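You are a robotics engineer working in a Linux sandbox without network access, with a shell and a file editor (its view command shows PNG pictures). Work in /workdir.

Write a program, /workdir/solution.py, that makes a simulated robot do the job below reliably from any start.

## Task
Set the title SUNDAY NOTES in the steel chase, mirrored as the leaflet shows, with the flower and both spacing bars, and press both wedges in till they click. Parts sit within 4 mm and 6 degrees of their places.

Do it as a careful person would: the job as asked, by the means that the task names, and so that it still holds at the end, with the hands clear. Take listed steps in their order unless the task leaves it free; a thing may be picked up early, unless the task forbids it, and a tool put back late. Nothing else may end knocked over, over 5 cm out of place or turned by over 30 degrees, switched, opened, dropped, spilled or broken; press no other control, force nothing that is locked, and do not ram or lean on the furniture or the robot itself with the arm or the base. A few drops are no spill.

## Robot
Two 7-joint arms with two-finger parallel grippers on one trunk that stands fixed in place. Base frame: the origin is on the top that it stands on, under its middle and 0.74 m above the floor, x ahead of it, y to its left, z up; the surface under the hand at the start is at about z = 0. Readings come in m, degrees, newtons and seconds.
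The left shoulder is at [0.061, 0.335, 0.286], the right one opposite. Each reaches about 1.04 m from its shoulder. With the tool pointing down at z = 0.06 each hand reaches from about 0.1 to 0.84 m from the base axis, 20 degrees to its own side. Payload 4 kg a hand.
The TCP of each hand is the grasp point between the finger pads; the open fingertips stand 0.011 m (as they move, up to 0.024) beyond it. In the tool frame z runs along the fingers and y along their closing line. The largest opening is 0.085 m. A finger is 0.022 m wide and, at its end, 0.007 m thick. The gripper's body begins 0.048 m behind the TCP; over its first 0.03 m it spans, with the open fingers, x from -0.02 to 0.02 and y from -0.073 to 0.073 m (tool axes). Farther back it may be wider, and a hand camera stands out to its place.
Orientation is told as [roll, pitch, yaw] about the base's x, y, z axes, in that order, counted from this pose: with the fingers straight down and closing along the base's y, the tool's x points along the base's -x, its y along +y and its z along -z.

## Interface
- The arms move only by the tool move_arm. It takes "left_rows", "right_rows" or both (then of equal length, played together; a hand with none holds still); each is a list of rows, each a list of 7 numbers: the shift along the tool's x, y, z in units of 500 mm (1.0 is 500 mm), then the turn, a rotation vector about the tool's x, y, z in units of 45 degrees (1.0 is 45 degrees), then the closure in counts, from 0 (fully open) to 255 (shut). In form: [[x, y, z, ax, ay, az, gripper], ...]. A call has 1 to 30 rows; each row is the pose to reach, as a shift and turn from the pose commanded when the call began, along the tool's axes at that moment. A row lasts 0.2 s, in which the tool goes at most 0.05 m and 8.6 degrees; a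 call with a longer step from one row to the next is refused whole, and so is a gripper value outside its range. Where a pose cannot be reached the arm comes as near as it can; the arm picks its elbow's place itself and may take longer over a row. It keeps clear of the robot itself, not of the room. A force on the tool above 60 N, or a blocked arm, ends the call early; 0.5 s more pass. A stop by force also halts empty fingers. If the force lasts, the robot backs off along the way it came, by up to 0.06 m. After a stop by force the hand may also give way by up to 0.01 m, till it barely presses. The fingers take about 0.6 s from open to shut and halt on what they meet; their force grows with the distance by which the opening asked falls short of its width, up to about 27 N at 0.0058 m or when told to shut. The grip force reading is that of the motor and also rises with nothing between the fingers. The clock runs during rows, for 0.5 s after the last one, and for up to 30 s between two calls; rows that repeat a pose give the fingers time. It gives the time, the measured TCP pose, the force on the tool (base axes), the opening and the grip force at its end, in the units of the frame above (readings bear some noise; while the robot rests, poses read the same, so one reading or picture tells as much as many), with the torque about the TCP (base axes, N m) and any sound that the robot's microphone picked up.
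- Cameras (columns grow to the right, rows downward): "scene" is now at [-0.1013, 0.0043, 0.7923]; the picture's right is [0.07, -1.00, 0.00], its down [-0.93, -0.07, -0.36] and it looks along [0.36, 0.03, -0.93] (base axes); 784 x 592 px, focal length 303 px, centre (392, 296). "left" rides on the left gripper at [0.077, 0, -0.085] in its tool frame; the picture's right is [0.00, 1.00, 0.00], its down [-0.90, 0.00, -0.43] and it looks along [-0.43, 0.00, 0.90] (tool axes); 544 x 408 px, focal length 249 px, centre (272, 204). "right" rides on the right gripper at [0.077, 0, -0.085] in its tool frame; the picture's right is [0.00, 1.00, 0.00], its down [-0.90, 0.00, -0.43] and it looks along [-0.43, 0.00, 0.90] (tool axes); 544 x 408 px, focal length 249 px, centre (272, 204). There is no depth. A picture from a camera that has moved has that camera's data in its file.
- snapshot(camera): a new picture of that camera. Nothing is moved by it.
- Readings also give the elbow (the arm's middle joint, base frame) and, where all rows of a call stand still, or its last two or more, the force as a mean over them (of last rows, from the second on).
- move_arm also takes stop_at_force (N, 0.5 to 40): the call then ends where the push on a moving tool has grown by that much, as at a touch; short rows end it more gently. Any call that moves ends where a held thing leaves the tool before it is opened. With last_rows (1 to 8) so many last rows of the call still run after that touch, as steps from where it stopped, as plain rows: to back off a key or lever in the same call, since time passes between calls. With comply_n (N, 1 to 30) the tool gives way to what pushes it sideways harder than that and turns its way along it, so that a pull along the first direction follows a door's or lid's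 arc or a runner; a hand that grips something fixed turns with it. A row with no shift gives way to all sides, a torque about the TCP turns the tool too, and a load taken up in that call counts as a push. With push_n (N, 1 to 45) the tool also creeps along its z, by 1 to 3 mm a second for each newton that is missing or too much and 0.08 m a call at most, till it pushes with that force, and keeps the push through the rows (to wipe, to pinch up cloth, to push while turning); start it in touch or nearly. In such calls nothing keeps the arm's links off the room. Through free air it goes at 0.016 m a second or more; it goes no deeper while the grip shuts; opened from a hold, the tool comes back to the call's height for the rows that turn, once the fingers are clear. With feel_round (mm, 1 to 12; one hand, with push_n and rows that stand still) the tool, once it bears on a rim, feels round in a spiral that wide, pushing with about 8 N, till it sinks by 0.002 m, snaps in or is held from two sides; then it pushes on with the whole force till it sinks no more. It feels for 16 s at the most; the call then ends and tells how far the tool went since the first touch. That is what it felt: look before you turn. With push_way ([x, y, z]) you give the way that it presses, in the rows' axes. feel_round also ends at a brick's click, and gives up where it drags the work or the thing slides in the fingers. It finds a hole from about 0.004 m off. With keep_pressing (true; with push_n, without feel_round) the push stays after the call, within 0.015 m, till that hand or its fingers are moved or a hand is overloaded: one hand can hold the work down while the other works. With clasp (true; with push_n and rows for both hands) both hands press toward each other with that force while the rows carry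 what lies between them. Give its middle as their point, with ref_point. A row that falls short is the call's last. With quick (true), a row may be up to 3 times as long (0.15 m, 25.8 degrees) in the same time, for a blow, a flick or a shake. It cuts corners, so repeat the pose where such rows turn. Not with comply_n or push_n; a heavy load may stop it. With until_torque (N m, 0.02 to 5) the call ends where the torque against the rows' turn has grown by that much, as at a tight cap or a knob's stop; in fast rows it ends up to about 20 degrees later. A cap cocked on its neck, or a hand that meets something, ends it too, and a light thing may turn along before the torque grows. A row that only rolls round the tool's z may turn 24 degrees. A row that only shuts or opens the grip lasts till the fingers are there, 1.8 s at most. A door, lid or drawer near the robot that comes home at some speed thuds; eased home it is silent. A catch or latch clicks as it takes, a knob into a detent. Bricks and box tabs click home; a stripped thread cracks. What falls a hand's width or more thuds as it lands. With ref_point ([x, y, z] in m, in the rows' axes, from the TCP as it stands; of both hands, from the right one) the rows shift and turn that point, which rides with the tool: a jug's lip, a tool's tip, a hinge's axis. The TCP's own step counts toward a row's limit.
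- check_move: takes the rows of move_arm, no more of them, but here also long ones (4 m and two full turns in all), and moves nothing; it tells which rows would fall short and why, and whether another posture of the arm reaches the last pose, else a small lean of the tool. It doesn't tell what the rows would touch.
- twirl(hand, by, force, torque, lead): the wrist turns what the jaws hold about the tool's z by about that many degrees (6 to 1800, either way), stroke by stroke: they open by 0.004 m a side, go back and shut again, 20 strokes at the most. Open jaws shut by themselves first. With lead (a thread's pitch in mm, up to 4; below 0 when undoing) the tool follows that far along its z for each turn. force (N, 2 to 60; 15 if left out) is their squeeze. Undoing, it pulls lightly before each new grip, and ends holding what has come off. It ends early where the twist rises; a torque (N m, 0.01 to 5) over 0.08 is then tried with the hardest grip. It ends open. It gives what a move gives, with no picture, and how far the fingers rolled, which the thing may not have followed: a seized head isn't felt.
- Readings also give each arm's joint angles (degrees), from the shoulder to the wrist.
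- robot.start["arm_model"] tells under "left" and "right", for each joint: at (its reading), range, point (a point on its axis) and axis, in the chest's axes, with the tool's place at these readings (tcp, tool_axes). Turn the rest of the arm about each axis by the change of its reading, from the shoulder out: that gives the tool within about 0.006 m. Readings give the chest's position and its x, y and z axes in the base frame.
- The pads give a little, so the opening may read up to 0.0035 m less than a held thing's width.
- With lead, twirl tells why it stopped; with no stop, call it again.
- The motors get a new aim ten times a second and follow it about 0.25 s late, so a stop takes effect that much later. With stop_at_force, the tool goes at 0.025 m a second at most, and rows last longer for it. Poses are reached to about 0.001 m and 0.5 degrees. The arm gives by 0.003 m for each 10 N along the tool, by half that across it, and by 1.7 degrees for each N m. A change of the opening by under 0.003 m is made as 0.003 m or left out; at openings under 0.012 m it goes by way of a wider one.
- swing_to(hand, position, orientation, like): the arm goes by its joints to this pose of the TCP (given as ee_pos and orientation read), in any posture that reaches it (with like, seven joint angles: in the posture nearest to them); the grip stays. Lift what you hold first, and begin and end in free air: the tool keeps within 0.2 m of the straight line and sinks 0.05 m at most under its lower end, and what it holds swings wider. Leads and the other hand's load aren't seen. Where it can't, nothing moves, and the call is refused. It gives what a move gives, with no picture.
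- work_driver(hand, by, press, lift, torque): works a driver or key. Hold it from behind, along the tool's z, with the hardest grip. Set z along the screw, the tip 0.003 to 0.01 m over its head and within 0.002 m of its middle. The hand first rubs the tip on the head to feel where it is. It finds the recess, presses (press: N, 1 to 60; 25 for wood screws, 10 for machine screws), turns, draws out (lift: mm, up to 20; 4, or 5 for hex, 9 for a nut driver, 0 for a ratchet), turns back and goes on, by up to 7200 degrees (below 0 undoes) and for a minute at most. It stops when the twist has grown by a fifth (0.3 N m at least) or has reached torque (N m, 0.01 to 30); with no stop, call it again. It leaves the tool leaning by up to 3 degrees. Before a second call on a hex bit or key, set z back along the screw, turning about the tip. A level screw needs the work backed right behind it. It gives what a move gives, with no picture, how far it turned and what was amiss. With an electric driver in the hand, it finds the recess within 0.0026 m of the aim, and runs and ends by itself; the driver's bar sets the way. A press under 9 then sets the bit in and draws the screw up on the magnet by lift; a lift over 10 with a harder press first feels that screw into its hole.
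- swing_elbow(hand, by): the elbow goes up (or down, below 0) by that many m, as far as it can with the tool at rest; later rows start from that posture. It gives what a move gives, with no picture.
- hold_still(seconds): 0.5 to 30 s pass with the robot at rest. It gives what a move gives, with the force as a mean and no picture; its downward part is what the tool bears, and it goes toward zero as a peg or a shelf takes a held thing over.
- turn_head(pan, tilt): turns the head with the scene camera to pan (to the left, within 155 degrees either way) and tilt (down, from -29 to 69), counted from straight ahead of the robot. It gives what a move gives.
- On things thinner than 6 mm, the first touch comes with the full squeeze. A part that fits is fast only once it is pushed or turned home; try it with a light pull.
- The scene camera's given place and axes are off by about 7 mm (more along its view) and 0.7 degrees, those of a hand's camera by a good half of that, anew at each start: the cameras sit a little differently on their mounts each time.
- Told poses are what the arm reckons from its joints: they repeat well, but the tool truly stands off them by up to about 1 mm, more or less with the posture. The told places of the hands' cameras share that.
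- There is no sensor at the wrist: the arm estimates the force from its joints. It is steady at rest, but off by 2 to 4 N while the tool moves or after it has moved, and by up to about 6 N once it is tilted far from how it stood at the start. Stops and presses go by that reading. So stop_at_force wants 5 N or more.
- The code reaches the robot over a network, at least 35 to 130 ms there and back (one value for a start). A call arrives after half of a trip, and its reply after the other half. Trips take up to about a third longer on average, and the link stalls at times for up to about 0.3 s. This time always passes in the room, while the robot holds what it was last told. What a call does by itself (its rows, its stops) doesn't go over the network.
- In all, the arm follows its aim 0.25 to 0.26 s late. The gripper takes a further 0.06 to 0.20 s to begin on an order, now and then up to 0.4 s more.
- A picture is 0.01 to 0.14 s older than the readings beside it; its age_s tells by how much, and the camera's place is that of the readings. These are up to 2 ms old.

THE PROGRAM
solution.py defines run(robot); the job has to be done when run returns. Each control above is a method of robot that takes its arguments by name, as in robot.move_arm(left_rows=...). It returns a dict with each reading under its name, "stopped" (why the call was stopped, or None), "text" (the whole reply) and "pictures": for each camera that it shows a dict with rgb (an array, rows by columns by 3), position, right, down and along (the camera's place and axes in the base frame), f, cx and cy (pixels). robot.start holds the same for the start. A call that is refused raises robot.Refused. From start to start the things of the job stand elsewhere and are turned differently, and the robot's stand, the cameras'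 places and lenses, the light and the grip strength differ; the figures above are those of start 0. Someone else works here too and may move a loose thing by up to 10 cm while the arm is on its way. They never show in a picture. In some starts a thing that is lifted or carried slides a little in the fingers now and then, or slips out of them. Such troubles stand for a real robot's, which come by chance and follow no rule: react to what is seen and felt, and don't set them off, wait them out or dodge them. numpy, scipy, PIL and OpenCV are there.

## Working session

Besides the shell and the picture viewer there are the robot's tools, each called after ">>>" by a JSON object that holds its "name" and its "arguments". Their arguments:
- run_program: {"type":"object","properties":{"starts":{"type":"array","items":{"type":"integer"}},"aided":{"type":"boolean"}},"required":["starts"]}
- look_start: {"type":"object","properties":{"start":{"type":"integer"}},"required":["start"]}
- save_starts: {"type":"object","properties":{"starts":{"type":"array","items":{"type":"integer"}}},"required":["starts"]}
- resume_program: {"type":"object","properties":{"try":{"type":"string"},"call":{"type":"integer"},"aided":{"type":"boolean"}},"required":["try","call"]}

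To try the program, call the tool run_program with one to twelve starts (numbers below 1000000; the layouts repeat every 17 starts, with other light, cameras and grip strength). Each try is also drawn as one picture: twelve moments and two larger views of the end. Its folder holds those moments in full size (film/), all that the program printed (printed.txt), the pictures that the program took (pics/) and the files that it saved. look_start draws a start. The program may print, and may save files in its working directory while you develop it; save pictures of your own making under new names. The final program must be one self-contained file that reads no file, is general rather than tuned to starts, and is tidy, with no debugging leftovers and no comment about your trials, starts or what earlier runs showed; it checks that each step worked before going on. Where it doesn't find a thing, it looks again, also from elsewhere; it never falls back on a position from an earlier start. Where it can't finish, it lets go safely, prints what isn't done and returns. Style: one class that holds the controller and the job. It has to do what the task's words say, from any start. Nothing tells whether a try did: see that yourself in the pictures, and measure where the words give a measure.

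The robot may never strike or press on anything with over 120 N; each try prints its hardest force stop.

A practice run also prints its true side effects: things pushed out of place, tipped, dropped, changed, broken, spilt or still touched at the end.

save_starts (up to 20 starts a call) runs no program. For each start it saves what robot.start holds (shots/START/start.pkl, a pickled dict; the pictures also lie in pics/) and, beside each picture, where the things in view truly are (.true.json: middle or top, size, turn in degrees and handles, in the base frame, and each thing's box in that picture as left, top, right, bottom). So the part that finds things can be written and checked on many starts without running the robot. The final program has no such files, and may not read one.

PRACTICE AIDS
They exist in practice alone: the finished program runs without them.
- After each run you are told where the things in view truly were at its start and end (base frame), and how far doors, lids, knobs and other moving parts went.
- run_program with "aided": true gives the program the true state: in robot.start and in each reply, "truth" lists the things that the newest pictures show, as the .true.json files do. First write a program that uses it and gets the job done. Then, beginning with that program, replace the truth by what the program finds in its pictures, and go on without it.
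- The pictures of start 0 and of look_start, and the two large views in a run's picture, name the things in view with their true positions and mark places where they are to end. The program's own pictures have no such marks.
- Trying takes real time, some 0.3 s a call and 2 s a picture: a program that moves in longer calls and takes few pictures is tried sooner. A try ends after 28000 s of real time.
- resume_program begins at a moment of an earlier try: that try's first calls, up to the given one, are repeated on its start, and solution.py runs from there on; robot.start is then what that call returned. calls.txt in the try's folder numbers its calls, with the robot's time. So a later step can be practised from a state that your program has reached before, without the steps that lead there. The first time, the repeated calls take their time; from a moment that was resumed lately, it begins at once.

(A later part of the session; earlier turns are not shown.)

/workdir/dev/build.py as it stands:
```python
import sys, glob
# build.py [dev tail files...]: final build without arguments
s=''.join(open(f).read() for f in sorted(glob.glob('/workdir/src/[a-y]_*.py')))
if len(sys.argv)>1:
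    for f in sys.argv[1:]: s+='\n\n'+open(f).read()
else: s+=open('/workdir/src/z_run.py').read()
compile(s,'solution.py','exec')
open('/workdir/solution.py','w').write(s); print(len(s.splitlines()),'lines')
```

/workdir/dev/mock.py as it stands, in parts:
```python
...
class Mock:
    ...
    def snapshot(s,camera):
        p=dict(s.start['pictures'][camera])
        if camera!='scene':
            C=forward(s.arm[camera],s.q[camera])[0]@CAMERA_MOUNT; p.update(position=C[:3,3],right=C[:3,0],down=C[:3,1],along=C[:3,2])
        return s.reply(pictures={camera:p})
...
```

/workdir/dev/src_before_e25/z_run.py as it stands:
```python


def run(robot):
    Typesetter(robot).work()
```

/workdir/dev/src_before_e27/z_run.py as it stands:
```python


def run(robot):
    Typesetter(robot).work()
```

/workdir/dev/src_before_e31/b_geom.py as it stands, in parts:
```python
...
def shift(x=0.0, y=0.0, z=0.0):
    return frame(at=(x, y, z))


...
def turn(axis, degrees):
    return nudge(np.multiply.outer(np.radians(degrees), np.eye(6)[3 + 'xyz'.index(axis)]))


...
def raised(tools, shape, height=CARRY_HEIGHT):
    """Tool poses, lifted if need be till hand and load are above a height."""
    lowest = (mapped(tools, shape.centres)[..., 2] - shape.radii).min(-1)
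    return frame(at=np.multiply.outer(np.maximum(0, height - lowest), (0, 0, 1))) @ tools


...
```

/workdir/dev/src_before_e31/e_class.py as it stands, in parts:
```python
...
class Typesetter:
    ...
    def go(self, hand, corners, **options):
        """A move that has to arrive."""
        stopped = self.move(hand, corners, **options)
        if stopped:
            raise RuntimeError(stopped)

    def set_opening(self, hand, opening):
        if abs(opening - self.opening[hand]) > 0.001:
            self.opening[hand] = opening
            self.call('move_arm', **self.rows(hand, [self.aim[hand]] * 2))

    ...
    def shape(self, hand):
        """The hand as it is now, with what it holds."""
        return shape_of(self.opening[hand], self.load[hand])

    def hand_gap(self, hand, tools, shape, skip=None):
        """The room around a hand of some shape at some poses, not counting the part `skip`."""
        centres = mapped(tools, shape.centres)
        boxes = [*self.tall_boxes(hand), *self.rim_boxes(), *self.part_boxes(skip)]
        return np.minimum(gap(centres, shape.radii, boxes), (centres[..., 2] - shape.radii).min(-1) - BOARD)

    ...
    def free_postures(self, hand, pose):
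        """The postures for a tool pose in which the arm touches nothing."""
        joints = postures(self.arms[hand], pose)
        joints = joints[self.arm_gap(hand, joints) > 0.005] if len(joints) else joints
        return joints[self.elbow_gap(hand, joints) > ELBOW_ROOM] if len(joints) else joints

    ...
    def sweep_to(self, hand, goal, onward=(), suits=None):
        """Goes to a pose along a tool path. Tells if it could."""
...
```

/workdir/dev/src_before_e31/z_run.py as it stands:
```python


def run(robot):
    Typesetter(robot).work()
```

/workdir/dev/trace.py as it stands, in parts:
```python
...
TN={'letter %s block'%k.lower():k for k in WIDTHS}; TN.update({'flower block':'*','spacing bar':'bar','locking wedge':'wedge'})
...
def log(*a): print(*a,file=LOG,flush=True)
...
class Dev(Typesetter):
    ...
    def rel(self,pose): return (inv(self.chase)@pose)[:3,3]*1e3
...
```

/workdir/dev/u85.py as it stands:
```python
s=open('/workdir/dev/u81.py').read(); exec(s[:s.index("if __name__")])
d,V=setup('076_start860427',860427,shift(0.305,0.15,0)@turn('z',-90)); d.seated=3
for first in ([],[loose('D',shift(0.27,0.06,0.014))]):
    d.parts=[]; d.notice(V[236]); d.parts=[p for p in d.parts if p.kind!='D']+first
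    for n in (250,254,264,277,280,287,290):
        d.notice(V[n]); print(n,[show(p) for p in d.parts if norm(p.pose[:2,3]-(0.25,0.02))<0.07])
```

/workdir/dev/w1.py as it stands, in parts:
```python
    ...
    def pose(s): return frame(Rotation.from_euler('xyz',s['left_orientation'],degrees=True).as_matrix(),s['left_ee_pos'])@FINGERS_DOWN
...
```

```bash
cd /workdir && cp dev/final_candidate5.py solution.py; sed -i 's/s.index("if __name__")\])$/s.rindex("if __name__")])/' dev/u85.py && python dev/u85.py; head -40 runs/078_start860427/trace.txt | cut -c1-170; cat dev/drops.py; tail -25 dev/trace.py | cut -c1-220
```

```text
250 ['E [232.1   9.4  11.5] up[0. 0. 1.] q880', 'block? [265.6  27.8  11. ] up[-1.  0. -0.] q893']
254 ['E [232.1   9.4  11.5] up[0. 0. 1.] q880', 'block? [265.6  27.8  11. ] up[-1.  0. -0.] q893']
264 ['E [232.1   9.4  11.5] up[0. 0. 1.] q880', 'block? [265.6  27.8  11. ] up[-1.  0. -0.] q893']
277 ['E [232.1   9.4  11.5] up[0. 0. 1.] q880', 'block? [265.6  27.8  11. ] up[-1.  0. -0.] q893']
280 ['E [232.1   9.4  11.5] up[0. 0. 1.] q880', 'block? [265.2  29.4  13.8] up[-0.  0. -1.] q739']
287 ['E [231.4  10.1  12.2] up[ 0. -0.  1.] q741', 'block? [260.7  27.9  12.4] up[-1.  0.  0.] q609']
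290 ['E [231.4  10.1  12.2] up[ 0. -0.  1.] q741', 'block? [260.7  27.9  12.4] up[-1.  0.  0.] q609']
250 ['E [232.1   9.4  11.5] up[0. 0. 1.] q880', 'block? [265.6  27.8  11. ] up[-1.  0. -0.] q893']
254 ['E [232.1   9.4  11.5] up[0. 0. 1.] q880', 'block? [265.6  27.8  11. ] up[-1.  0. -0.] q893']
264 ['E [232.1   9.4  11.5] up[0. 0. 1.] q880', 'block? [265.6  27.8  11. ] up[-1.  0. -0.] q893']
277 ['E [232.1   9.4  11.5] up[0. 0. 1.] q880', 'block? [265.6  27.8  11. ] up[-1.  0. -0.] q893']
280 ['E [232.1   9.4  11.5] up[0. 0. 1.] q880', 'block? [265.2  29.4  13.8] up[-0.  0. -1.] q739']
287 ['E [231.4  10.1  12.2] up[ 0. -0.  1.] q741', 'block? [260.7  27.9  12.4] up[-1.  0.  0.] q609']
290 ['E [231.4  10.1  12.2] up[ 0. -0.  1.] q741', 'block? [260.7  27.9  12.4] up[-1.  0.  0.] q609']
 375   swing  left 3 s
 376   swing  right 1 s
 380   v3 chase [-0.  0.  0.] -0.00
 386   swing  left 6 s
 392   v4 chase [ 0. -0. -0.] -0.02
 392   v2: wedge? wedge? block? block? block? block? block? block? block? block? bar? bar?
 392   v3: wedge? wedge block? block? block? block? S T block? E bar? bar? block?
 392   v4: wedge wedge block? block? block? block? S T block? E bar? bar?
 400   v5 chase [-0.  -0.2  0.3] -0.37
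 400 inspect v5 3 -> 3 [] worst mm 1.9 yaw 0.7 share 0.91 match 0.83
 400 examine block [120.8 -39.1  12.6] 0
 403   v6: wedge wedge block block? block? block? S T block? E bar? bar?
 412   PUZZLE v6-9 block -> block True [122.8 -39.2   9.7] [-0.98, -0.0, -0.18] tilt 100 ('true', 'D', array([122.9, -40.1,  10.1]), 90) cpu 4
 412 examine block [285.2  16.8  17.6] 0
 419   v10: wedge wedge block block? block? block? S T O E bar? bar?
 419 examine block [299.4 273.6  13.1] 0
 426   v11: wedge wedge block Y block? block? S T O E bar? bar?
 426 examine block [ 354.3 -131.    12.8] 0
 432   swing  right 4 s
 439   v12: wedge wedge block Y * N S T O E bar? bar?
 448 take block left [122.8 -39.2   9.7] MOVE lean 20 cost 1.2
 448   v13: wedge wedge block Y * N S T O E bar? bar?
 456   taken True v14 [263.3  26.4  10.5] tilt 0.0 width 32.0
 465   put aside [210.  -35.   16.2]
 465 examine block [210.  -35.   16.2] 0
 468   v15: wedge wedge Y * N S T O E bar? bar? block
 478   PUZZLE v15-18 block -> block True [208.9 -31.8  14.6] [-1.0, -0.0, -0.0] tilt 90 ('true', 'D', array([208.9, -33.9,  15.1]), 90) cpu 5
 488 take block left [208.9 -31.8  14.6] ROLL lean 35 cost 1.6
 488   v19: wedge wedge Y * N S T O E bar? bar? block
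 496   taken True v20 [270.6 -59.1  15. ] tilt 0.0 width 32.0
 507   put aside [210.  -35.   16.5]
 507 examine block [210.  -35.   16.5] 0
 511   v21: wedge wedge Y * N S T O E bar? bar? block
 520   PUZZLE v21-24 block -> block True [209.5 -34.   16.1] [-1.0, 0.0, -0.0] tilt 90 ('true', 'D', array([209.9, -34.9,  16.1]), 180) cpu 4
 528 take block left [209.5 -34.   16.1] ROLL lean 35 cost 1.5
 528   v25: wedge wedge Y * N S T O E bar? bar? block
 537   taken True v26 [269.6 -60.   17.1] tilt 0.0 width 32.0
 541    ! move_arm stopped in row 17 (left hand): the held thing left the tool; the comma 
 541 TROUBLE RuntimeError: stopped in row 17 (left hand): the held thing left the tool; the commanded p ['advance', 'put_aside', 'put_aside', 'sweep_to', 'go']
 543 examine block [209.7 -33.   13.1] 0
# lets parts fall on purpose, near the chase
RATE,ONLY=0.5,None
class Dropper(Dev):
    doom=None; drops=0; dropped=None
    def take(self,part,hold):
        self.doom=None; r=super().take(part,hold)
        if self.dropped is None: self.dropped=[]; self.rng=np.random.default_rng(int(1e4*self.robot.start['pictures']['scene']['rgb'].mean()))
        rate=RATE*(1.8 if part.kind in ('bar','wedge') else 0.8)
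        if r and hold.purpose=='set' and self.dropped.count(self.seated)<1 and self.rng.random()<rate and (ONLY is None or self.seated in ONLY):
            self.doom=self.rng.uniform(0.012,0.075) if self.rng.random()<0.85 else 0.004
        return r
    def call(self,name,**k):
        h=next((x for x in HANDS if x+'_rows' in k and self.load[x]),None)
        if name=='move_arm' and h and self.doom and self.seated<16:
            rows=np.array(k[h+'_rows']); P=self.aim[h]@nudge(rows[:,:6]*([0.5]*3+[np.pi/4]*3))@self.load[h].pose
            d=norm((P-self.chase@SLOTS[self.seated][1])[:,:2,3],axis=1); hit=np.flatnonzero(d<self.doom)
            if len(hit):
                i=hit[0]; rows=rows[:i+2].tolist(); self.doom=None; self.dropped.append(self.seated); self.mishaps-=1
                self.opening[h]=self.load[h].width+0.012; c=int(255*(1-self.opening[h]/FULL_OPENING))
                rows=[[*r[:6],c if j>=i else 255] for j,r in enumerate(rows)]; rows+=[rows[-1]]
                super().call(name,**{h+'_rows':rows}); t=self.robot.snapshot(camera=h).get('truth') or []
                t=[x for x in t if TN.get(x['name'])==self.load[h].kind]; t=min(t,key=lambda x:norm(x['centre']-P[i,:3,3]),default=None)
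                log(self.t(),'DROP',self.load[h].kind,'from',self.rel(P[i]),'to',t and (self.rel(shift(*t['centre'])),'tilt %.0f'%t['tilt']))
                return 'dropped'
        return super().call(name,**k)
    def attempt(self,step,*a):
        global print
        p=print; print=lambda *a,**k: None if 'dropped' in str(a) else __import__('builtins').print(*a,**k)
        return super().attempt(step,*a)
DEV=Dropper
MOST_STEPS=200
        kind,slot=SLOTS[index]; FITS.clear(); r=super().sits(view,index); p,s=FITS[0] if FITS else LAST[0]
        if kind not in OUTLINES:
            if self.quiet is None or (kind=='bar' and not r): log(self.t(),'  v%d sits'%view.n,kind,r)
            return r
        if self.quiet is not None: o=offset(self.chase@slot,p); self.quiet.append((1e3*norm(o[:3]),abs(np.degrees(o[5])),s,sign_match(view,kind,p))); return r
        o=offset(self.chase@slot,p); log(self.t(),'  v%d sits'%view.n,kind,r,o[:3]*1e3,np.degrees(o[3:]),round(s,2),'%.2f'%sign_match(view,kind,p) if kind in OUTLINES else ''); return r
    def attempt(self,step,*a):
        def s(*a):
            try: step(*a)
            except Exception:
                log(self.t(),'TROUBLE',traceback.format_exc().splitlines()[-1][:90],[l.split()[-1] for l in traceback.format_exc().splitlines() if l.startswith('  File')][1:]); raise
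        return super().attempt(s,*a)
DEV=Dev
def run(robot):
    d=DEV(robot)
    try: d.work()
    except Exception: log(traceback.format_exc()); print(traceback.format_exc()[-600:])
    T=robot.snapshot(camera='scene').get('truth') or []; E=[]
    for k,s in SLOTS[:d.seated]:
        P=d.chase@s; c=[t for t in T if TN.get(t['name'])==k]
        if c:
            t=min(c,key=lambda t:norm(t['centre']-P[:3,3])); sym=180 if k in REVERSIBLE else 360
            E.append((1e3*norm(t['centre']-P[:3,3]),abs((t['yaw']-yaw_of(P)+sym/2)%sym-sym/2),t['tilt']))
    print('truth of',len(E),'worst mm/yaw/tilt',np.max(E,0) if E else '','clicks',d.clicks)
    print('seated',d.seated,'time',d.t(),'pictures',d.n,'cpu %.0f'%time.process_time())
```

```bash
cd /workdir && cat > dev/drops2.py <<'EOF'
# practice only: lets parts fall right beside other loose parts
RATE=0.45
class Dropper(Dev):
    dropped=None
    def set_part(self,hand):
        if self.dropped is None: self.dropped=[]; self.rng=np.random.default_rng(int(1e4*self.robot.start['pictures']['scene']['rgb'].mean()))
        rng,load=self.rng,self.load[hand]
        if self.seated in self.dropped or rng.random()>RATE or not self.parts: return super().set_part(hand)
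        self.dropped.append(self.seated)
        for _ in range(25):
            pool=[p for p in self.parts if p.sure] or self.parts
            t=pool[rng.integers(len(pool))]; a=rng.uniform(0,2*np.pi); r=rng.uniform(0.02,0.032)+0.01*(load.kind=='bar')
            base=(t.pose@shift(x=rng.uniform(-.06,.06)*(t.kind=='bar')))[:3,3]
            tool=turn('z',rng.uniform(-50,50))@self.aim[hand]@turn('y',rng.choice([0,-25,25,40,-40])*(load.kind!='bar'))
            tool[:3,3]+=base+(r*np.cos(a),r*np.sin(a),0)-(tool@load.pose)[:3,3]; tool[2,3]-=0.1
            tool=raised(tool,self.shape(hand),0.036)
            if self.hand_gap(hand,tool,self.shape(hand))>0.003 and len(self.free_postures(hand,tool)) and self.sweep_to(hand,raised(tool,self.shape(hand)),[tool]):
                self.go(hand,[tool]); self.set_opening(hand,load.width+0.014); self.mishaps-=1
                T=self.robot.snapshot(camera=hand).get('truth') or []; at=(tool@load.pose)[:3,3]
                log(self.t(),'DROP',load.kind,'by',t.kind,[(TN[x['name']],self.rel(shift(*x['centre'])).round().tolist(),round(x['tilt'])) for x in T if x['name'] in TN and norm((x['centre']-at)[:2])<0.07])
                raise RuntimeError('dropped')
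        return super().set_part(hand)
    def attempt(self,step,*a):
        global print
        p=print; print=lambda *a,**k: None if 'dropped' in str(a) else __import__('builtins').print(*a,**k)
        return super().attempt(step,*a)
DEV=Dropper
MOST_STEPS=220
EOF
python dev/build.py dev/trace.py dev/drops2.py
```

```text
2269 lines
```

>>> {"name": "run_program", "arguments": {"starts": [42001,42002,42003,42004,42005,42006], "aided": true}}

```text
start 42001: the program ran to its end; ended at 1463 s after 944 calls; force stops 0; side effects: none; picture: runs/079_start42001/film.png
truly, at the start (base frame, m): letter s block middle [0.479, -0.058, 0.012], turned 136.0 degrees; letter u block middle [0.083, 0.205, 0.012], turned -23.0 degrees; letter n block middle [0.026, -0.162, 0.012], turned -42.0 degrees; letter d block middle [0.306, 0.424, 0.017], turned 113.0 degrees; letter a block middle [0.213, 0.38, 0.017], turned 5.0 degrees; letter y block middle [0.189, -0.034, 0.017], turned 87.0 degrees; spacing bar middle [0.26, 0.291, 0.007], turned 178.0 degrees; letter n block middle [0.403, 0.503, 0.012], turned -47.0 degrees; letter o block middle [0.139, 0.025, 0.012], turned 28.0 degrees; letter t block middle [0.24, 0.11, 0.016], turned 167.0 degrees; letter s block middle [0.119, 0.141, 0.012], turned 104.0 degrees; flower block middle [0.403, -0.026, 0.012], turned 2.0 degrees; spacing bar middle [0.33, -0.304, 0.007], turned -9.0 degrees; locking wedge middle [0.385, -0.166, 0.009], turned 31.0 degrees; locking wedge middle [0.076, 0.089, 0.009], turned 9.0 degrees; type board middle [0.255, -0.125, 0.003], turned -90.0 degrees
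truly, at the end (base frame, m): letter s block middle [0.29, 0.082, 0.016], turned -90.0 degrees; letter u block middle [0.29, 0.103, 0.016], turned -90.0 degrees; letter n block middle [0.29, 0.127, 0.016], turned -90.0 degrees; letter d block middle [0.29, 0.151, 0.016], turned -90.0 degrees; letter a block middle [0.29, 0.173, 0.016], turned -90.0 degrees; letter y block middle [0.29, 0.196, 0.016], turned -90.0 degrees; spacing bar middle [0.265, 0.15, 0.011], turned -90.0 degrees; letter n block middle [0.24, 0.085, 0.016], turned -90.0 degrees; letter o block middle [0.24, 0.109, 0.016], turned 90.0 degrees; letter t block middle [0.24, 0.132, 0.016], turned -90.0 degrees; letter e block middle [0.24, 0.153, 0.016], turned -90.0 degrees; letter s block middle [0.24, 0.173, 0.016], turned -90.0 degrees; flower block middle [0.239, 0.196, 0.016], turned -90.0 degrees; spacing bar middle [0.214, 0.15, 0.011], turned 90.0 degrees; locking wedge middle [0.289, 0.218, 0.021], turned 90.0 degrees; locking wedge middle [0.239, 0.218, 0.021], turned -90.0 degrees
The title is set, and both wedges have clicked.
truth of 16 worst mm/yaw/tilt [2.2 0.3 0. ] clicks 2
seated 16 time 1463 pictures 188 cpu 354

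start 42002: the program ran to its end; ended at 3513 s after 2192 calls; force stops 0; side effects: none; picture: runs/079_start42002/film.png
truly, at the start (base frame, m): letter s block middle [0.582, -0.215, 0.012], turned 176.0 degrees; letter u block middle [0.405, 0.13, 0.012], turned 110.0 degrees; letter n block middle [0.182, -0.341, 0.012], turned -177.0 degrees; letter d block middle [0.188, 0.056, 0.012], turned 139.0 degrees; letter a block middle [0.453, 0.297, 0.012], turned 167.0 degrees; letter y block middle [0.133, -0.221, 0.012], turned 165.0 degrees; spacing bar middle [0.317, 0.495, 0.007], turned -59.0 degrees; letter n block middle [0.273, 0.255, 0.017], turned 66.0 degrees; letter o block middle [0.302, -0.402, 0.012], turned -174.0 degrees; letter t block middle [0.194, -0.039, 0.012], turned -37.0 degrees; letter e block middle [0.316, 0.105, 0.016], turned 131.0 degrees; letter s block middle [0.46, 0.196, 0.012], turned -153.0 degrees; flower block middle [0.381, -0.178, 0.017], turned 136.0 degrees; spacing bar middle [0.423, -0.024, 0.007], turned 123.0 degrees; locking wedge middle [0.485, 0.086, 0.009], turned -171.0 degrees; locking wedge middle [0.349, 0.195, 0.009], turned -176.0 degrees
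truly, at the end (base frame, m): letter s block middle [0.29, 0.072, 0.016], turned -90.0 degrees; letter u block middle [0.34, 0.003, 0.016], turned -90.0 degrees; letter n block middle [0.29, -0.015, 0.016], turned -90.0 degrees; letter d block middle [0.34, 0.05, 0.016], turned -90.0 degrees; letter a block middle [0.34, 0.073, 0.016], turned -90.0 degrees; letter y block middle [0.34, 0.096, 0.016], turned -90.0 degrees; spacing bar middle [0.264, 0.05, 0.011], turned -90.0 degrees; letter n block middle [0.34, 0.027, 0.016], turned -90.0 degrees; letter o block middle [0.29, 0.009, 0.016], turned 90.0 degrees; letter t block middle [0.29, 0.032, 0.016], turned -90.0 degrees; letter e block middle [0.29, 0.053, 0.016], turned -90.0 degrees; letter s block middle [0.34, -0.018, 0.016], turned -90.0 degrees; flower block middle [0.29, 0.095, 0.016], turned 90.0 degrees; spacing bar middle [0.315, 0.05, 0.011], turned 90.0 degrees; locking wedge middle [0.289, 0.118, 0.021], turned -90.0 degrees; locking wedge middle [0.339, 0.118, 0.021], turned -90.0 degrees
Trouble: stopped in row 14 (left hand): the held thing left the tool; the commanded pose is now the measured one
Trouble: stopped in row 13 (right hand): the held thing left the tool; the commanded pose is now the measured one
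The title is set, and both wedges have clicked.
truth of 16 worst mm/yaw/tilt [1.6 0.  0. ] clicks 2
seated 16 time 3513 pictures 451 cpu 909

start 42003: the program ran to its end; ended at 1527 s after 1029 calls; force stops 0; side effects: none; picture: runs/079_start42003/film.png
truly, at the start (base frame, m): letter s block middle [0.497, 0.116, 0.012], turned 99.0 degrees; letter u block middle [0.136, 0.181, 0.012], turned 37.0 degrees; letter n block middle [0.198, 0.178, 0.012], turned 81.0 degrees; letter d block middle [0.454, 0.279, 0.012], turned -62.0 degrees; letter a block middle [0.408, 0.21, 0.012], turned 75.0 degrees; letter y block middle [0.11, 0.04, 0.012], turned -57.0 degrees; spacing bar middle [0.434, 0.414, 0.007], turned -95.0 degrees; letter o block middle [0.166, 0.098, 0.012], turned 46.0 degrees; letter t block middle [0.527, -0.125, 0.012], turned -139.0 degrees; letter s block middle [0.512, 0.416, 0.012], turned 120.0 degrees; flower block middle [0.399, -0.296, 0.012], turned -107.0 degrees; spacing bar middle [0.437, -0.115, 0.007], turned -90.0 degrees; locking wedge middle [0.485, 0.193, 0.009], turned -62.0 degrees; locking wedge middle [0.481, 0.0, 0.009], turned -84.0 degrees; leaflet middle [0.637, 0.133, 0.133], turned -93.0 degrees; type board middle [0.305, -0.125, 0.003], turned -90.0 degrees
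truly, at the end (base frame, m): letter s block middle [0.289, 0.173, 0.016], turned -90.0 degrees; letter u block middle [0.34, 0.103, 0.016], turned -90.0 degrees; letter n block middle [0.34, 0.127, 0.016], turned -90.0 degrees; letter d block middle [0.34, 0.151, 0.016], turned -90.0 degrees; letter a block middle [0.34, 0.173, 0.016], turned -90.0 degrees; letter y block middle [0.34, 0.197, 0.016], turned -90.0 degrees; spacing bar middle [0.315, 0.15, 0.011], turned 90.0 degrees; letter n block middle [0.289, 0.086, 0.016], turned -90.0 degrees; letter o block middle [0.289, 0.109, 0.016], turned 90.0 degrees; letter t block middle [0.289, 0.132, 0.016], turned -90.0 degrees; letter e block middle [0.29, 0.153, 0.016], turned -90.0 degrees; letter s block middle [0.34, 0.082, 0.016], turned -90.0 degrees; flower block middle [0.29, 0.195, 0.016], turned 90.0 degrees; spacing bar middle [0.264, 0.15, 0.011], turned 90.0 degrees; locking wedge middle [0.339, 0.218, 0.021], turned -90.0 degrees; locking wedge middle [0.289, 0.218, 0.021], turned -90.0 degrees
The title is set, and both wedges have clicked.
truth of 16 worst mm/yaw/tilt [1.6 0.  0. ] clicks 2
seated 16 time 1527 pictures 198 cpu 339

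start 42004: the program ran to its end; ended at 1553 s after 1016 calls; force stops 0; side effects: none; picture: runs/079_start42004/film.png
truly, at the start (base frame, m): letter s block middle [0.548, -0.07, 0.012], turned -100.0 degrees; letter u block middle [0.687, 0.239, 0.012], turned 116.0 degrees; letter n block middle [0.466, 0.001, 0.012], turned 1.0 degrees; letter d block middle [0.652, -0.064, 0.012], turned -75.0 degrees; letter a block middle [0.617, -0.137, 0.012], turned 26.0 degrees; letter y block middle [0.637, 0.048, 0.016], turned -19.0 degrees; spacing bar middle [0.841, 0.291, 0.007], turned 132.0 degrees; letter n block middle [0.964, -0.136, 0.012], turned -29.0 degrees; letter o block middle [0.533, -0.15, 0.012], turned 26.0 degrees; letter t block middle [0.618, 0.171, 0.012], turned -82.0 degrees; letter e block middle [0.579, 0.042, 0.016], turned 29.0 degrees; letter s block middle [0.819, -0.201, 0.012], turned 68.0 degrees; flower block middle [0.224, 0.219, 0.012], turned 14.0 degrees; spacing bar middle [0.34, -0.103, 0.007], turned 35.0 degrees; locking wedge middle [0.455, -0.081, 0.009], turned -91.0 degrees; locking wedge middle [0.713, -0.026, 0.009], turned 151.0 degrees
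truly, at the end (base frame, m): letter s block middle [0.532, 0.01, 0.016], turned -180.0 degrees; letter u block middle [0.553, 0.01, 0.016], turned 180.0 degrees; letter n block middle [0.577, 0.01, 0.016], turned -180.0 degrees; letter d block middle [0.6, 0.01, 0.016], turned 180.0 degrees; letter a block middle [0.623, 0.01, 0.016], turned 180.0 degrees; letter y block middle [0.646, 0.01, 0.016], turned 180.0 degrees; spacing bar middle [0.6, 0.086, 0.011], turned 0.0 degrees; letter n block middle [0.535, 0.06, 0.016], turned 180.0 degrees; letter o block middle [0.559, 0.06, 0.016], turned 180.0 degrees; letter t block middle [0.582, 0.06, 0.016], turned 180.0 degrees; letter e block middle [0.603, 0.06, 0.016], turned 180.0 degrees; letter s block middle [0.622, 0.06, 0.016], turned 180.0 degrees; flower block middle [0.645, 0.06, 0.016], turned 0.0 degrees; spacing bar middle [0.6, 0.035, 0.011], turned 180.0 degrees; locking wedge middle [0.668, 0.011, 0.021], turned 1.0 degrees; locking wedge middle [0.668, 0.061, 0.021], turned 180.0 degrees
Trouble: stopped in row 20 (left hand): the held thing left the tool; the commanded pose is now the measured one
Trouble: stopped in row 20 (right hand): the held thing left the tool; the commanded pose is now the measured one
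Trouble: stopped in row 11 (right hand): the held thing left the tool; the commanded pose is now the measured one
Trouble: stopped in row 11 (right hand): the held thing left the tool; the commanded pose is now the measured one
The title is set, and both wedges have clicked.
truth of 16 worst mm/yaw/tilt [  1.9   0.6 180. ] clicks 2
seated 16 time 1552 pictures 194 cpu 345

start 42005: the program ran to its end; ended at 2099 s after 1273 calls; force stops 0; side effects: none; picture: runs/079_start42005/film.png
truly, at the start (base frame, m): letter s block middle [0.505, -0.277, 0.012], turned 177.0 degrees; letter u block middle [0.242, 0.219, 0.017], turned 102.0 degrees; letter n block middle [0.334, -0.365, 0.017], turned 107.0 degrees; letter d block middle [0.175, 0.223, 0.017], turned -67.0 degrees; letter a block middle [0.223, 0.141, 0.017], turned 39.0 degrees; letter y block middle [0.415, 0.041, 0.012], turned 104.0 degrees; spacing bar middle [0.413, 0.203, 0.007], turned -93.0 degrees; letter n block middle [0.481, 0.198, 0.012], turned -33.0 degrees; letter o block middle [0.217, -0.35, 0.015], turned 105.0 degrees; letter t block middle [0.288, -0.163, 0.015], turned -175.0 degrees; letter e block middle [0.29, -0.022, 0.016], turned 6.0 degrees; letter s block middle [0.461, -0.121, 0.012], turned -70.0 degrees; flower block middle [0.381, -0.206, 0.014], turned 0.0 degrees; spacing bar middle [0.416, -0.332, 0.007], turned 87.0 degrees; locking wedge middle [0.474, 0.105, 0.009], turned -132.0 degrees; locking wedge middle [0.074, -0.188, 0.009], turned -11.0 degrees
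truly, at the end (base frame, m): letter s block middle [0.34, -0.118, 0.016], turned -90.0 degrees; letter u block middle [0.34, -0.097, 0.016], turned -90.0 degrees; letter n block middle [0.34, -0.072, 0.016], turned -90.0 degrees; letter d block middle [0.34, -0.049, 0.016], turned -90.0 degrees; letter a block middle [0.34, -0.026, 0.016], turned -90.0 degrees; letter y block middle [0.34, -0.003, 0.016], turned -90.0 degrees; spacing bar middle [0.264, -0.05, 0.011], turned -90.0 degrees; letter n block middle [0.29, -0.115, 0.016], turned -90.0 degrees; letter o block middle [0.29, -0.091, 0.016], turned 90.0 degrees; letter t block middle [0.29, -0.068, 0.016], turned -90.0 degrees; letter e block middle [0.29, -0.047, 0.016], turned -90.0 degrees; letter s block middle [0.29, -0.028, 0.016], turned -90.0 degrees; flower block middle [0.29, -0.005, 0.016], turned -90.0 degrees; spacing bar middle [0.315, -0.05, 0.011], turned 90.0 degrees; locking wedge middle [0.339, 0.018, 0.021], turned 90.0 degrees; locking wedge middle [0.289, 0.018, 0.021], turned -90.0 degrees
Trouble: the T is not in the left hand
Trouble: the arm fell short
The title is set, and both wedges have clicked.
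truth of 16 worst mm/yaw/tilt [  1.6   0.1 180. ] clicks 2
seated 16 time 2099 pictures 254 cpu 518

start 42006: the program ran to its end; ended at 1661 s after 1074 calls; force stops 0; side effects: none; picture: runs/079_start42006/film.png
truly, at the start (base frame, m): letter s block middle [0.402, -0.26, 0.012], turned -78.0 degrees; letter u block middle [0.373, 0.348, 0.017], turned -49.0 degrees; letter n block middle [0.48, -0.253, 0.012], turned -48.0 degrees; letter d block middle [0.184, 0.243, 0.012], turned -2.0 degrees; letter a block middle [0.155, 0.305, 0.012], turned -126.0 degrees; letter y block middle [0.402, -0.014, 0.012], turned 11.0 degrees; spacing bar middle [0.509, 0.434, 0.007], turned 90.0 degrees; letter n block middle [0.335, 0.511, 0.017], turned -102.0 degrees; letter o block middle [0.462, 0.093, 0.012], turned 14.0 degrees; letter t block middle [0.3, 0.177, 0.016], turned -21.0 degrees; letter e block middle [0.402, 0.149, 0.012], turned -7.0 degrees; flower block middle [0.144, -0.005, 0.017], turned -55.0 degrees; spacing bar middle [0.51, -0.144, 0.007], turned -7.0 degrees; locking wedge middle [0.47, 0.169, 0.009], turned 146.0 degrees; locking wedge middle [0.466, 0.278, 0.009], turned -15.0 degrees; leaflet middle [0.641, 0.149, 0.133], turned -89.0 degrees
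truly, at the end (base frame, m): letter s block middle [0.34, 0.083, 0.016], turned -90.0 degrees; letter u block middle [0.34, 0.103, 0.016], turned -90.0 degrees; letter n block middle [0.339, 0.127, 0.016], turned -90.0 degrees; letter d block middle [0.34, 0.15, 0.016], turned -90.0 degrees; letter a block middle [0.34, 0.173, 0.016], turned -90.0 degrees; letter y block middle [0.34, 0.196, 0.016], turned -90.0 degrees; spacing bar middle [0.264, 0.15, 0.011], turned 90.0 degrees; letter n block middle [0.289, 0.085, 0.016], turned -90.0 degrees; letter o block middle [0.289, 0.109, 0.016], turned 90.0 degrees; letter t block middle [0.289, 0.132, 0.016], turned -90.0 degrees; letter e block middle [0.289, 0.153, 0.016], turned -90.0 degrees; letter s block middle [0.289, 0.172, 0.016], turned -90.0 degrees; flower block middle [0.289, 0.195, 0.016], turned -90.0 degrees; spacing bar middle [0.314, 0.15, 0.011], turned 90.0 degrees; locking wedge middle [0.289, 0.218, 0.021], turned -90.0 degrees; locking wedge middle [0.339, 0.218, 0.021], turned 90.0 degrees
Trouble: stopped in row 9 (right hand): the held thing left the tool; the commanded pose is now the measured one
Trouble: stopped in row 8 (right hand): the held thing left the tool; the commanded pose is now the measured one
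Trouble: the bar is not in the left hand
The title is set, and both wedges have clicked.
truth of 16 worst mm/yaw/tilt [1.7 0.  0. ] clicks 2
seated 16 time 1661 pictures 212 cpu 404
```

```bash
cd /workdir && cp dev/final_candidate5.py solution.py; for r in $(ls -d runs/079_*); do echo == $r; grep -E "DROP|DRAG|TROUBLE" $r/trace.txt | grep -v "dropped" | sed 's/RuntimeError: //' | cut -c1-190; done
```

```text
== runs/079_start42001
 166 DROP N by T [('N', [193.0, 113.0, 11.0], 90), ('T', [141.0, 70.0, 11.0], 0)]
 243 DROP D by A [('A', [-229.0, -44.0, 17.0], 0)]
 318 DROP A by * [('A', [103.0, 143.0, 12.0], 180), ('N', [193.0, 113.0, 12.0], 90), ('*', [177.0, 148.0, 12.0], 0)]
 754 DROP O by wedge [('O', [41.0, -146.0, 10.0], 90), ('S', [8.0, -134.0, 11.0], 0), ('wedge', [63.0, -178.0, 8.0], 90)]
1265 DROP wedge by wedge [('wedge', [316.0, 131.0, 9.0], 90)]
== runs/079_start42002
 146 DROP S by * [('S', [225.0, 44.0, 20.0], 90), ('E', [140.0, 69.0, 11.0], 0), ('*', [227.0, 75.0, 16.0], 0)]
 276 DROP D by bar [('D', [125.0, 227.0, 11.0], 180), ('bar', [107.0, 139.0, 6.0], 0)]
1998 DROP A by wedge [('A', [-13.0, 110.0, 11.0], 0), ('wedge', [-38.0, 180.0, 8.0], 90)]
2132 TROUBLE stopped in row 14 (left hand): the held thing left the tool; the commanded p ['advance', 'set_part', 'set_part', 'travel', 'sweep_to', 'go']
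2212 DROP N by wedge [('N', [-185.0, 29.0, 11.0], 90), ('wedge', [-146.0, 42.0, 8.0], 90)]
2353 DROP O by * [('O', [149.0, 35.0, 11.0], 180), ('E', [138.0, 71.0, 11.0], 0), ('*', [229.0, 75.0, 16.0], 0)]
2527 DROP T by * [('T', [273.0, 161.0, 11.0], 180), ('*', [227.0, 77.0, 16.0], 0)]
2718 DROP S by wedge [('S', [-38.0, 81.0, 16.0], 90), ('wedge', [-35.0, 180.0, 8.0], 90)]
2832 TROUBLE stopped in row 13 (right hand): the held thing left the tool; the commanded  ['advance', 'set_part', 'set_part', 'travel', 'sweep_to', 'go']
3060 DROP * by wedge [('*', [-119.0, 100.0, 12.0], 90), ('wedge', [-146.0, 43.0, 8.0], 90)]
3276 DROP bar by wedge [('bar', [-71.0, 181.0, 6.0], 0), ('wedge', [-28.0, 173.0, 8.0], 90)]
== runs/079_start42003
  64 DROP S by wedge [('S', [-10.0, 188.0, 8.0], 90), ('wedge', [-43.0, 180.0, 8.0], 90)]
 155 DROP U by wedge [('S', [-9.0, 188.0, 9.0], 90), ('U', [-87.0, 110.0, 12.0], 180), ('D', [-128.0, 149.0, 12.0], 0), ('A', [-59.0, 103.0, 12.0], 0), ('wedge', [-42.0, 180.0, 9.0], 90)]
 416 DROP N by S [('S', [214.0, 33.0, 16.0], 0), ('N', [150.0, -9.0, 15.0], 90)]
 516 DROP D by S [('S', [214.0, 33.0, 17.0], 0), ('D', [286.0, 58.0, 17.0], 180)]
 748 DROP bar by S [('S', [214.0, 32.0, 17.0], 0), ('bar', [244.0, 24.0, 12.0], 0)]
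 869 DROP T by S [('S', [211.0, 33.0, 17.0], 0), ('T', [262.0, 38.0, 30.0], 90), ('bar', [244.0, 24.0, 12.0], 0)]
1006 DROP E by wedge [('E', [-44.0, 217.0, 9.0], 90), ('wedge', [-43.0, 180.0, 8.0], 90)]
1190 DROP * by wedge [('*', [-90.0, 128.0, 13.0], 90), ('wedge', [-42.0, 180.0, 9.0], 90)]
1301 DROP bar by wedge [('bar', [183.0, 160.0, 7.0], 0), ('wedge', [151.0, 176.0, 9.0], 90)]
== runs/079_start42004
 182 TROUBLE stopped in row 20 (left hand): the held thing left the tool; the commanded p ['advance', 'set_part', 'set_part', 'travel', 'sweep_to', 'go']
 323 DROP A by Y [('A', [206.0, -113.0, 11.0], 0), ('Y', [175.0, -104.0, 11.0], 0)]
 461 DROP bar by T [('bar', [-48.0, -178.0, 6.0], 180), ('T', [-18.0, -126.0, 11.0], 0)]
 579 DROP N by wedge [('N', [128.0, 154.0, 11.0], 0), ('wedge', [146.0, 125.0, 8.0], 90)]
 640 DROP O by T [('O', [-17.0, -93.0, 11.0], 90), ('T', [-19.0, -128.0, 12.0], 0)]
 813 TROUBLE stopped in row 20 (right hand): the held thing left the tool; the commanded  ['advance', 'set_part', 'set_part', 'travel', 'sweep_to', 'go']
1025 DROP bar by wedge [('A', [-24.0, 36.0, 16.0], 0), ('Y', [-47.0, 36.0, 16.0], 0), ('bar', [-88.0, 52.0, 29.0], 175), ('wedge', [-114.0, 72.0, 9.0], 90)]
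1161 TROUBLE stopped in row 11 (right hand): the held thing left the tool; the commanded  ['advance', 'set_part', 'sweep_to', 'go']
1278 TROUBLE stopped in row 11 (right hand): the held thing left the tool; the commanded  ['advance', 'set_part', 'set_part', 'travel', 'sweep_to', 'go']
== runs/079_start42005
 112 TROUBLE the T is not in the left hand ['advance', 'take', 'take', 'check_grip']
 176 DROP S by Y [('Y', [-91.0, 109.0, 12.0], 0), ('S', [-67.0, 162.0, 9.0], 90), ('wedge', [-155.0, 168.0, 9.0], 90)]
 325 DROP N by T [('N', [-14.0, -175.0, 16.0], 90), ('T', [-1.0, -139.0, 12.0], 0)]
 378 DROP D by block [('D', [-118.0, 206.0, 11.0], 90), ('Y', [-90.0, 110.0, 12.0], 0), ('S', [-66.0, 163.0, 9.0], 90), ('wedge', [-154.0, 169.0, 9.0], 90)]
 448 TROUBLE the arm fell short ['advance', 'take', 'take', 'go']
 761 DROP A by E [('A', [-116.0, 31.0, 12.0], 0), ('E', [-176.0, 38.0, 12.0], 0)]
 831 DROP Y by * [('Y', [84.0, 83.0, 12.0], 180), ('*', [156.0, 76.0, 14.0], 11)]
1104 DROP bar by S [('bar', [85.0, 129.0, 8.0], 90), ('S', [33.0, 142.0, 11.0], 0)]
1354 DROP S by wedge [('S', [-143.0, 137.0, 16.0], 90), ('wedge', [-155.0, 171.0, 9.0], 90)]
1824 DROP wedge by wedge [('wedge', [162.0, -209.0, 9.0], 90), ('wedge', [135.0, -235.0, 9.0], 90)]
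== runs/079_start42006
 100 DROP S by D [('S', [-38.0, -190.0, 8.0], 90), ('D', [-94.0, -121.0, 11.0], 0)]
 215 DROP U by O [('U', [75.0, 116.0, 11.0], 90), ('O', [57.0, 158.0, 11.0], 0)]
 323 DROP N by T [('N', [210.0, -56.0, 16.0], 90), ('T', [176.0, 0.0, 11.0], 0)]
 380 DROP D by wedge [('D', [35.0, 204.0, 11.0], 180), ('O', [58.0, 157.0, 11.0], 0), ('wedge', [-17.0, 165.0, 8.0], 90)]
 776 TROUBLE stopped in row 9 (right hand): the held thing left the tool; the commanded p ['advance', 'set_part', 'sweep_to', 'go']
 971 DROP E by wedge [('E', [-35.0, 79.0, 9.0], 90), ('wedge', [-17.0, 165.0, 8.0], 90)]
1110 TROUBLE stopped in row 8 (right hand): the held thing left the tool; the commanded p ['advance', 'set_part', 'set_part', 'travel', 'sweep_to', 'go']
1267 TROUBLE the bar is not in the left hand ['advance', 'take', 'take', 'check_grip']
1435 DROP wedge by wedge [('wedge', [-169.0, 168.0, 8.0], 90), ('wedge', [-123.0, 160.0, 8.0], 90)]
```

```bash
cd /workdir && ls && ls src dev | head -150 && wc -l src/* solution.py && cmp solution.py dev/final_candidate5.py && echo same
```

```text
dev
pics
runs
shots
solution.py
src
start0
dev:
base.py
build.py
calls.py
chasefit.pkl
collect.py
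cr.py
drops.py
drops2.py
e10.py
e11.py
e12.py
e13.py
e14.py
e15.py
e16.py
e17.py
e18.py
e19.py
e20.py
e22.py
e23.py
e24.py
e25.py
e26.py
e27.py
e28.py
e29.py
e30.py
e31.py
e7.py
e8.py
e9.py
ed.py
fallback.py
final_candidate1.py
final_candidate2.py
final_candidate3.py
final_candidate4.py
final_candidate5.py
fitchase.py
fitgrip.py
flipn.py
found_a.pkl
found_b.pkl
glyphimg.pkl
glyphs.py
glyphs2.py
grip.pkl
hand_found
kin0.py
kin1.py
lib.py
logs.py
m1.png
m2.png
m3.png
mock.py
mock2.py
mock3.py
mockall.sh
mont.py
offl.py
pl.py
probe.py
probe1.py
rel.py
replay.py
resume.py
rs.py
rs2.py
scenes0.png
scenes1.png
scenes2.png
setviews.pkl
sfeat.pkl
soutline.pkl
src_before_e21
src_before_e23
src_before_e25
src_before_e27
src_before_e31
sres.pkl
sseated.pkl
st.py
story.sh
struth.pkl
sum.sh
sviews.pkl
sviews2.pkl
t1.py
t10.py
t11.py
t12.py
t13.py
t14.py
t15.py
t16.py
t17.py
t18.py
t19.py
t2.py
t20.py
t21.py
t22.py
t23.py
t24.py
t25.py
t26.py
t27.py
t28.py
t29.py
t3.py
t30.py
t31.py
t32.py
t33.py
t4.py
t40.py
t41.py
t42.py
t43.py
t44.py
t45.py
t46.py
t47.py
t48.py
t49.py
t5.py
t50.py
t51.py
t52.py
t53.py
t54.py
t6.py
t60.py
t61.py
t62.py
t63.py
t64.py
t65.py
t66.py
t67.py
t68.py
t69.py
t7.py
t70.py
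t71.py
t72.py
t73.py
    68 src/a_head.py
    31 src/a_headglyphs.py
   214 src/b_geom.py
   158 src/c_plan.py
   209 src/d_vision.py
   396 src/d_vparts.py
   333 src/e_class.py
   188 src/f_see.py
   240 src/g_hands.py
   305 src/h_job.py
     4 src/z_run.py
  2144 solution.py
  4290 total
same
```

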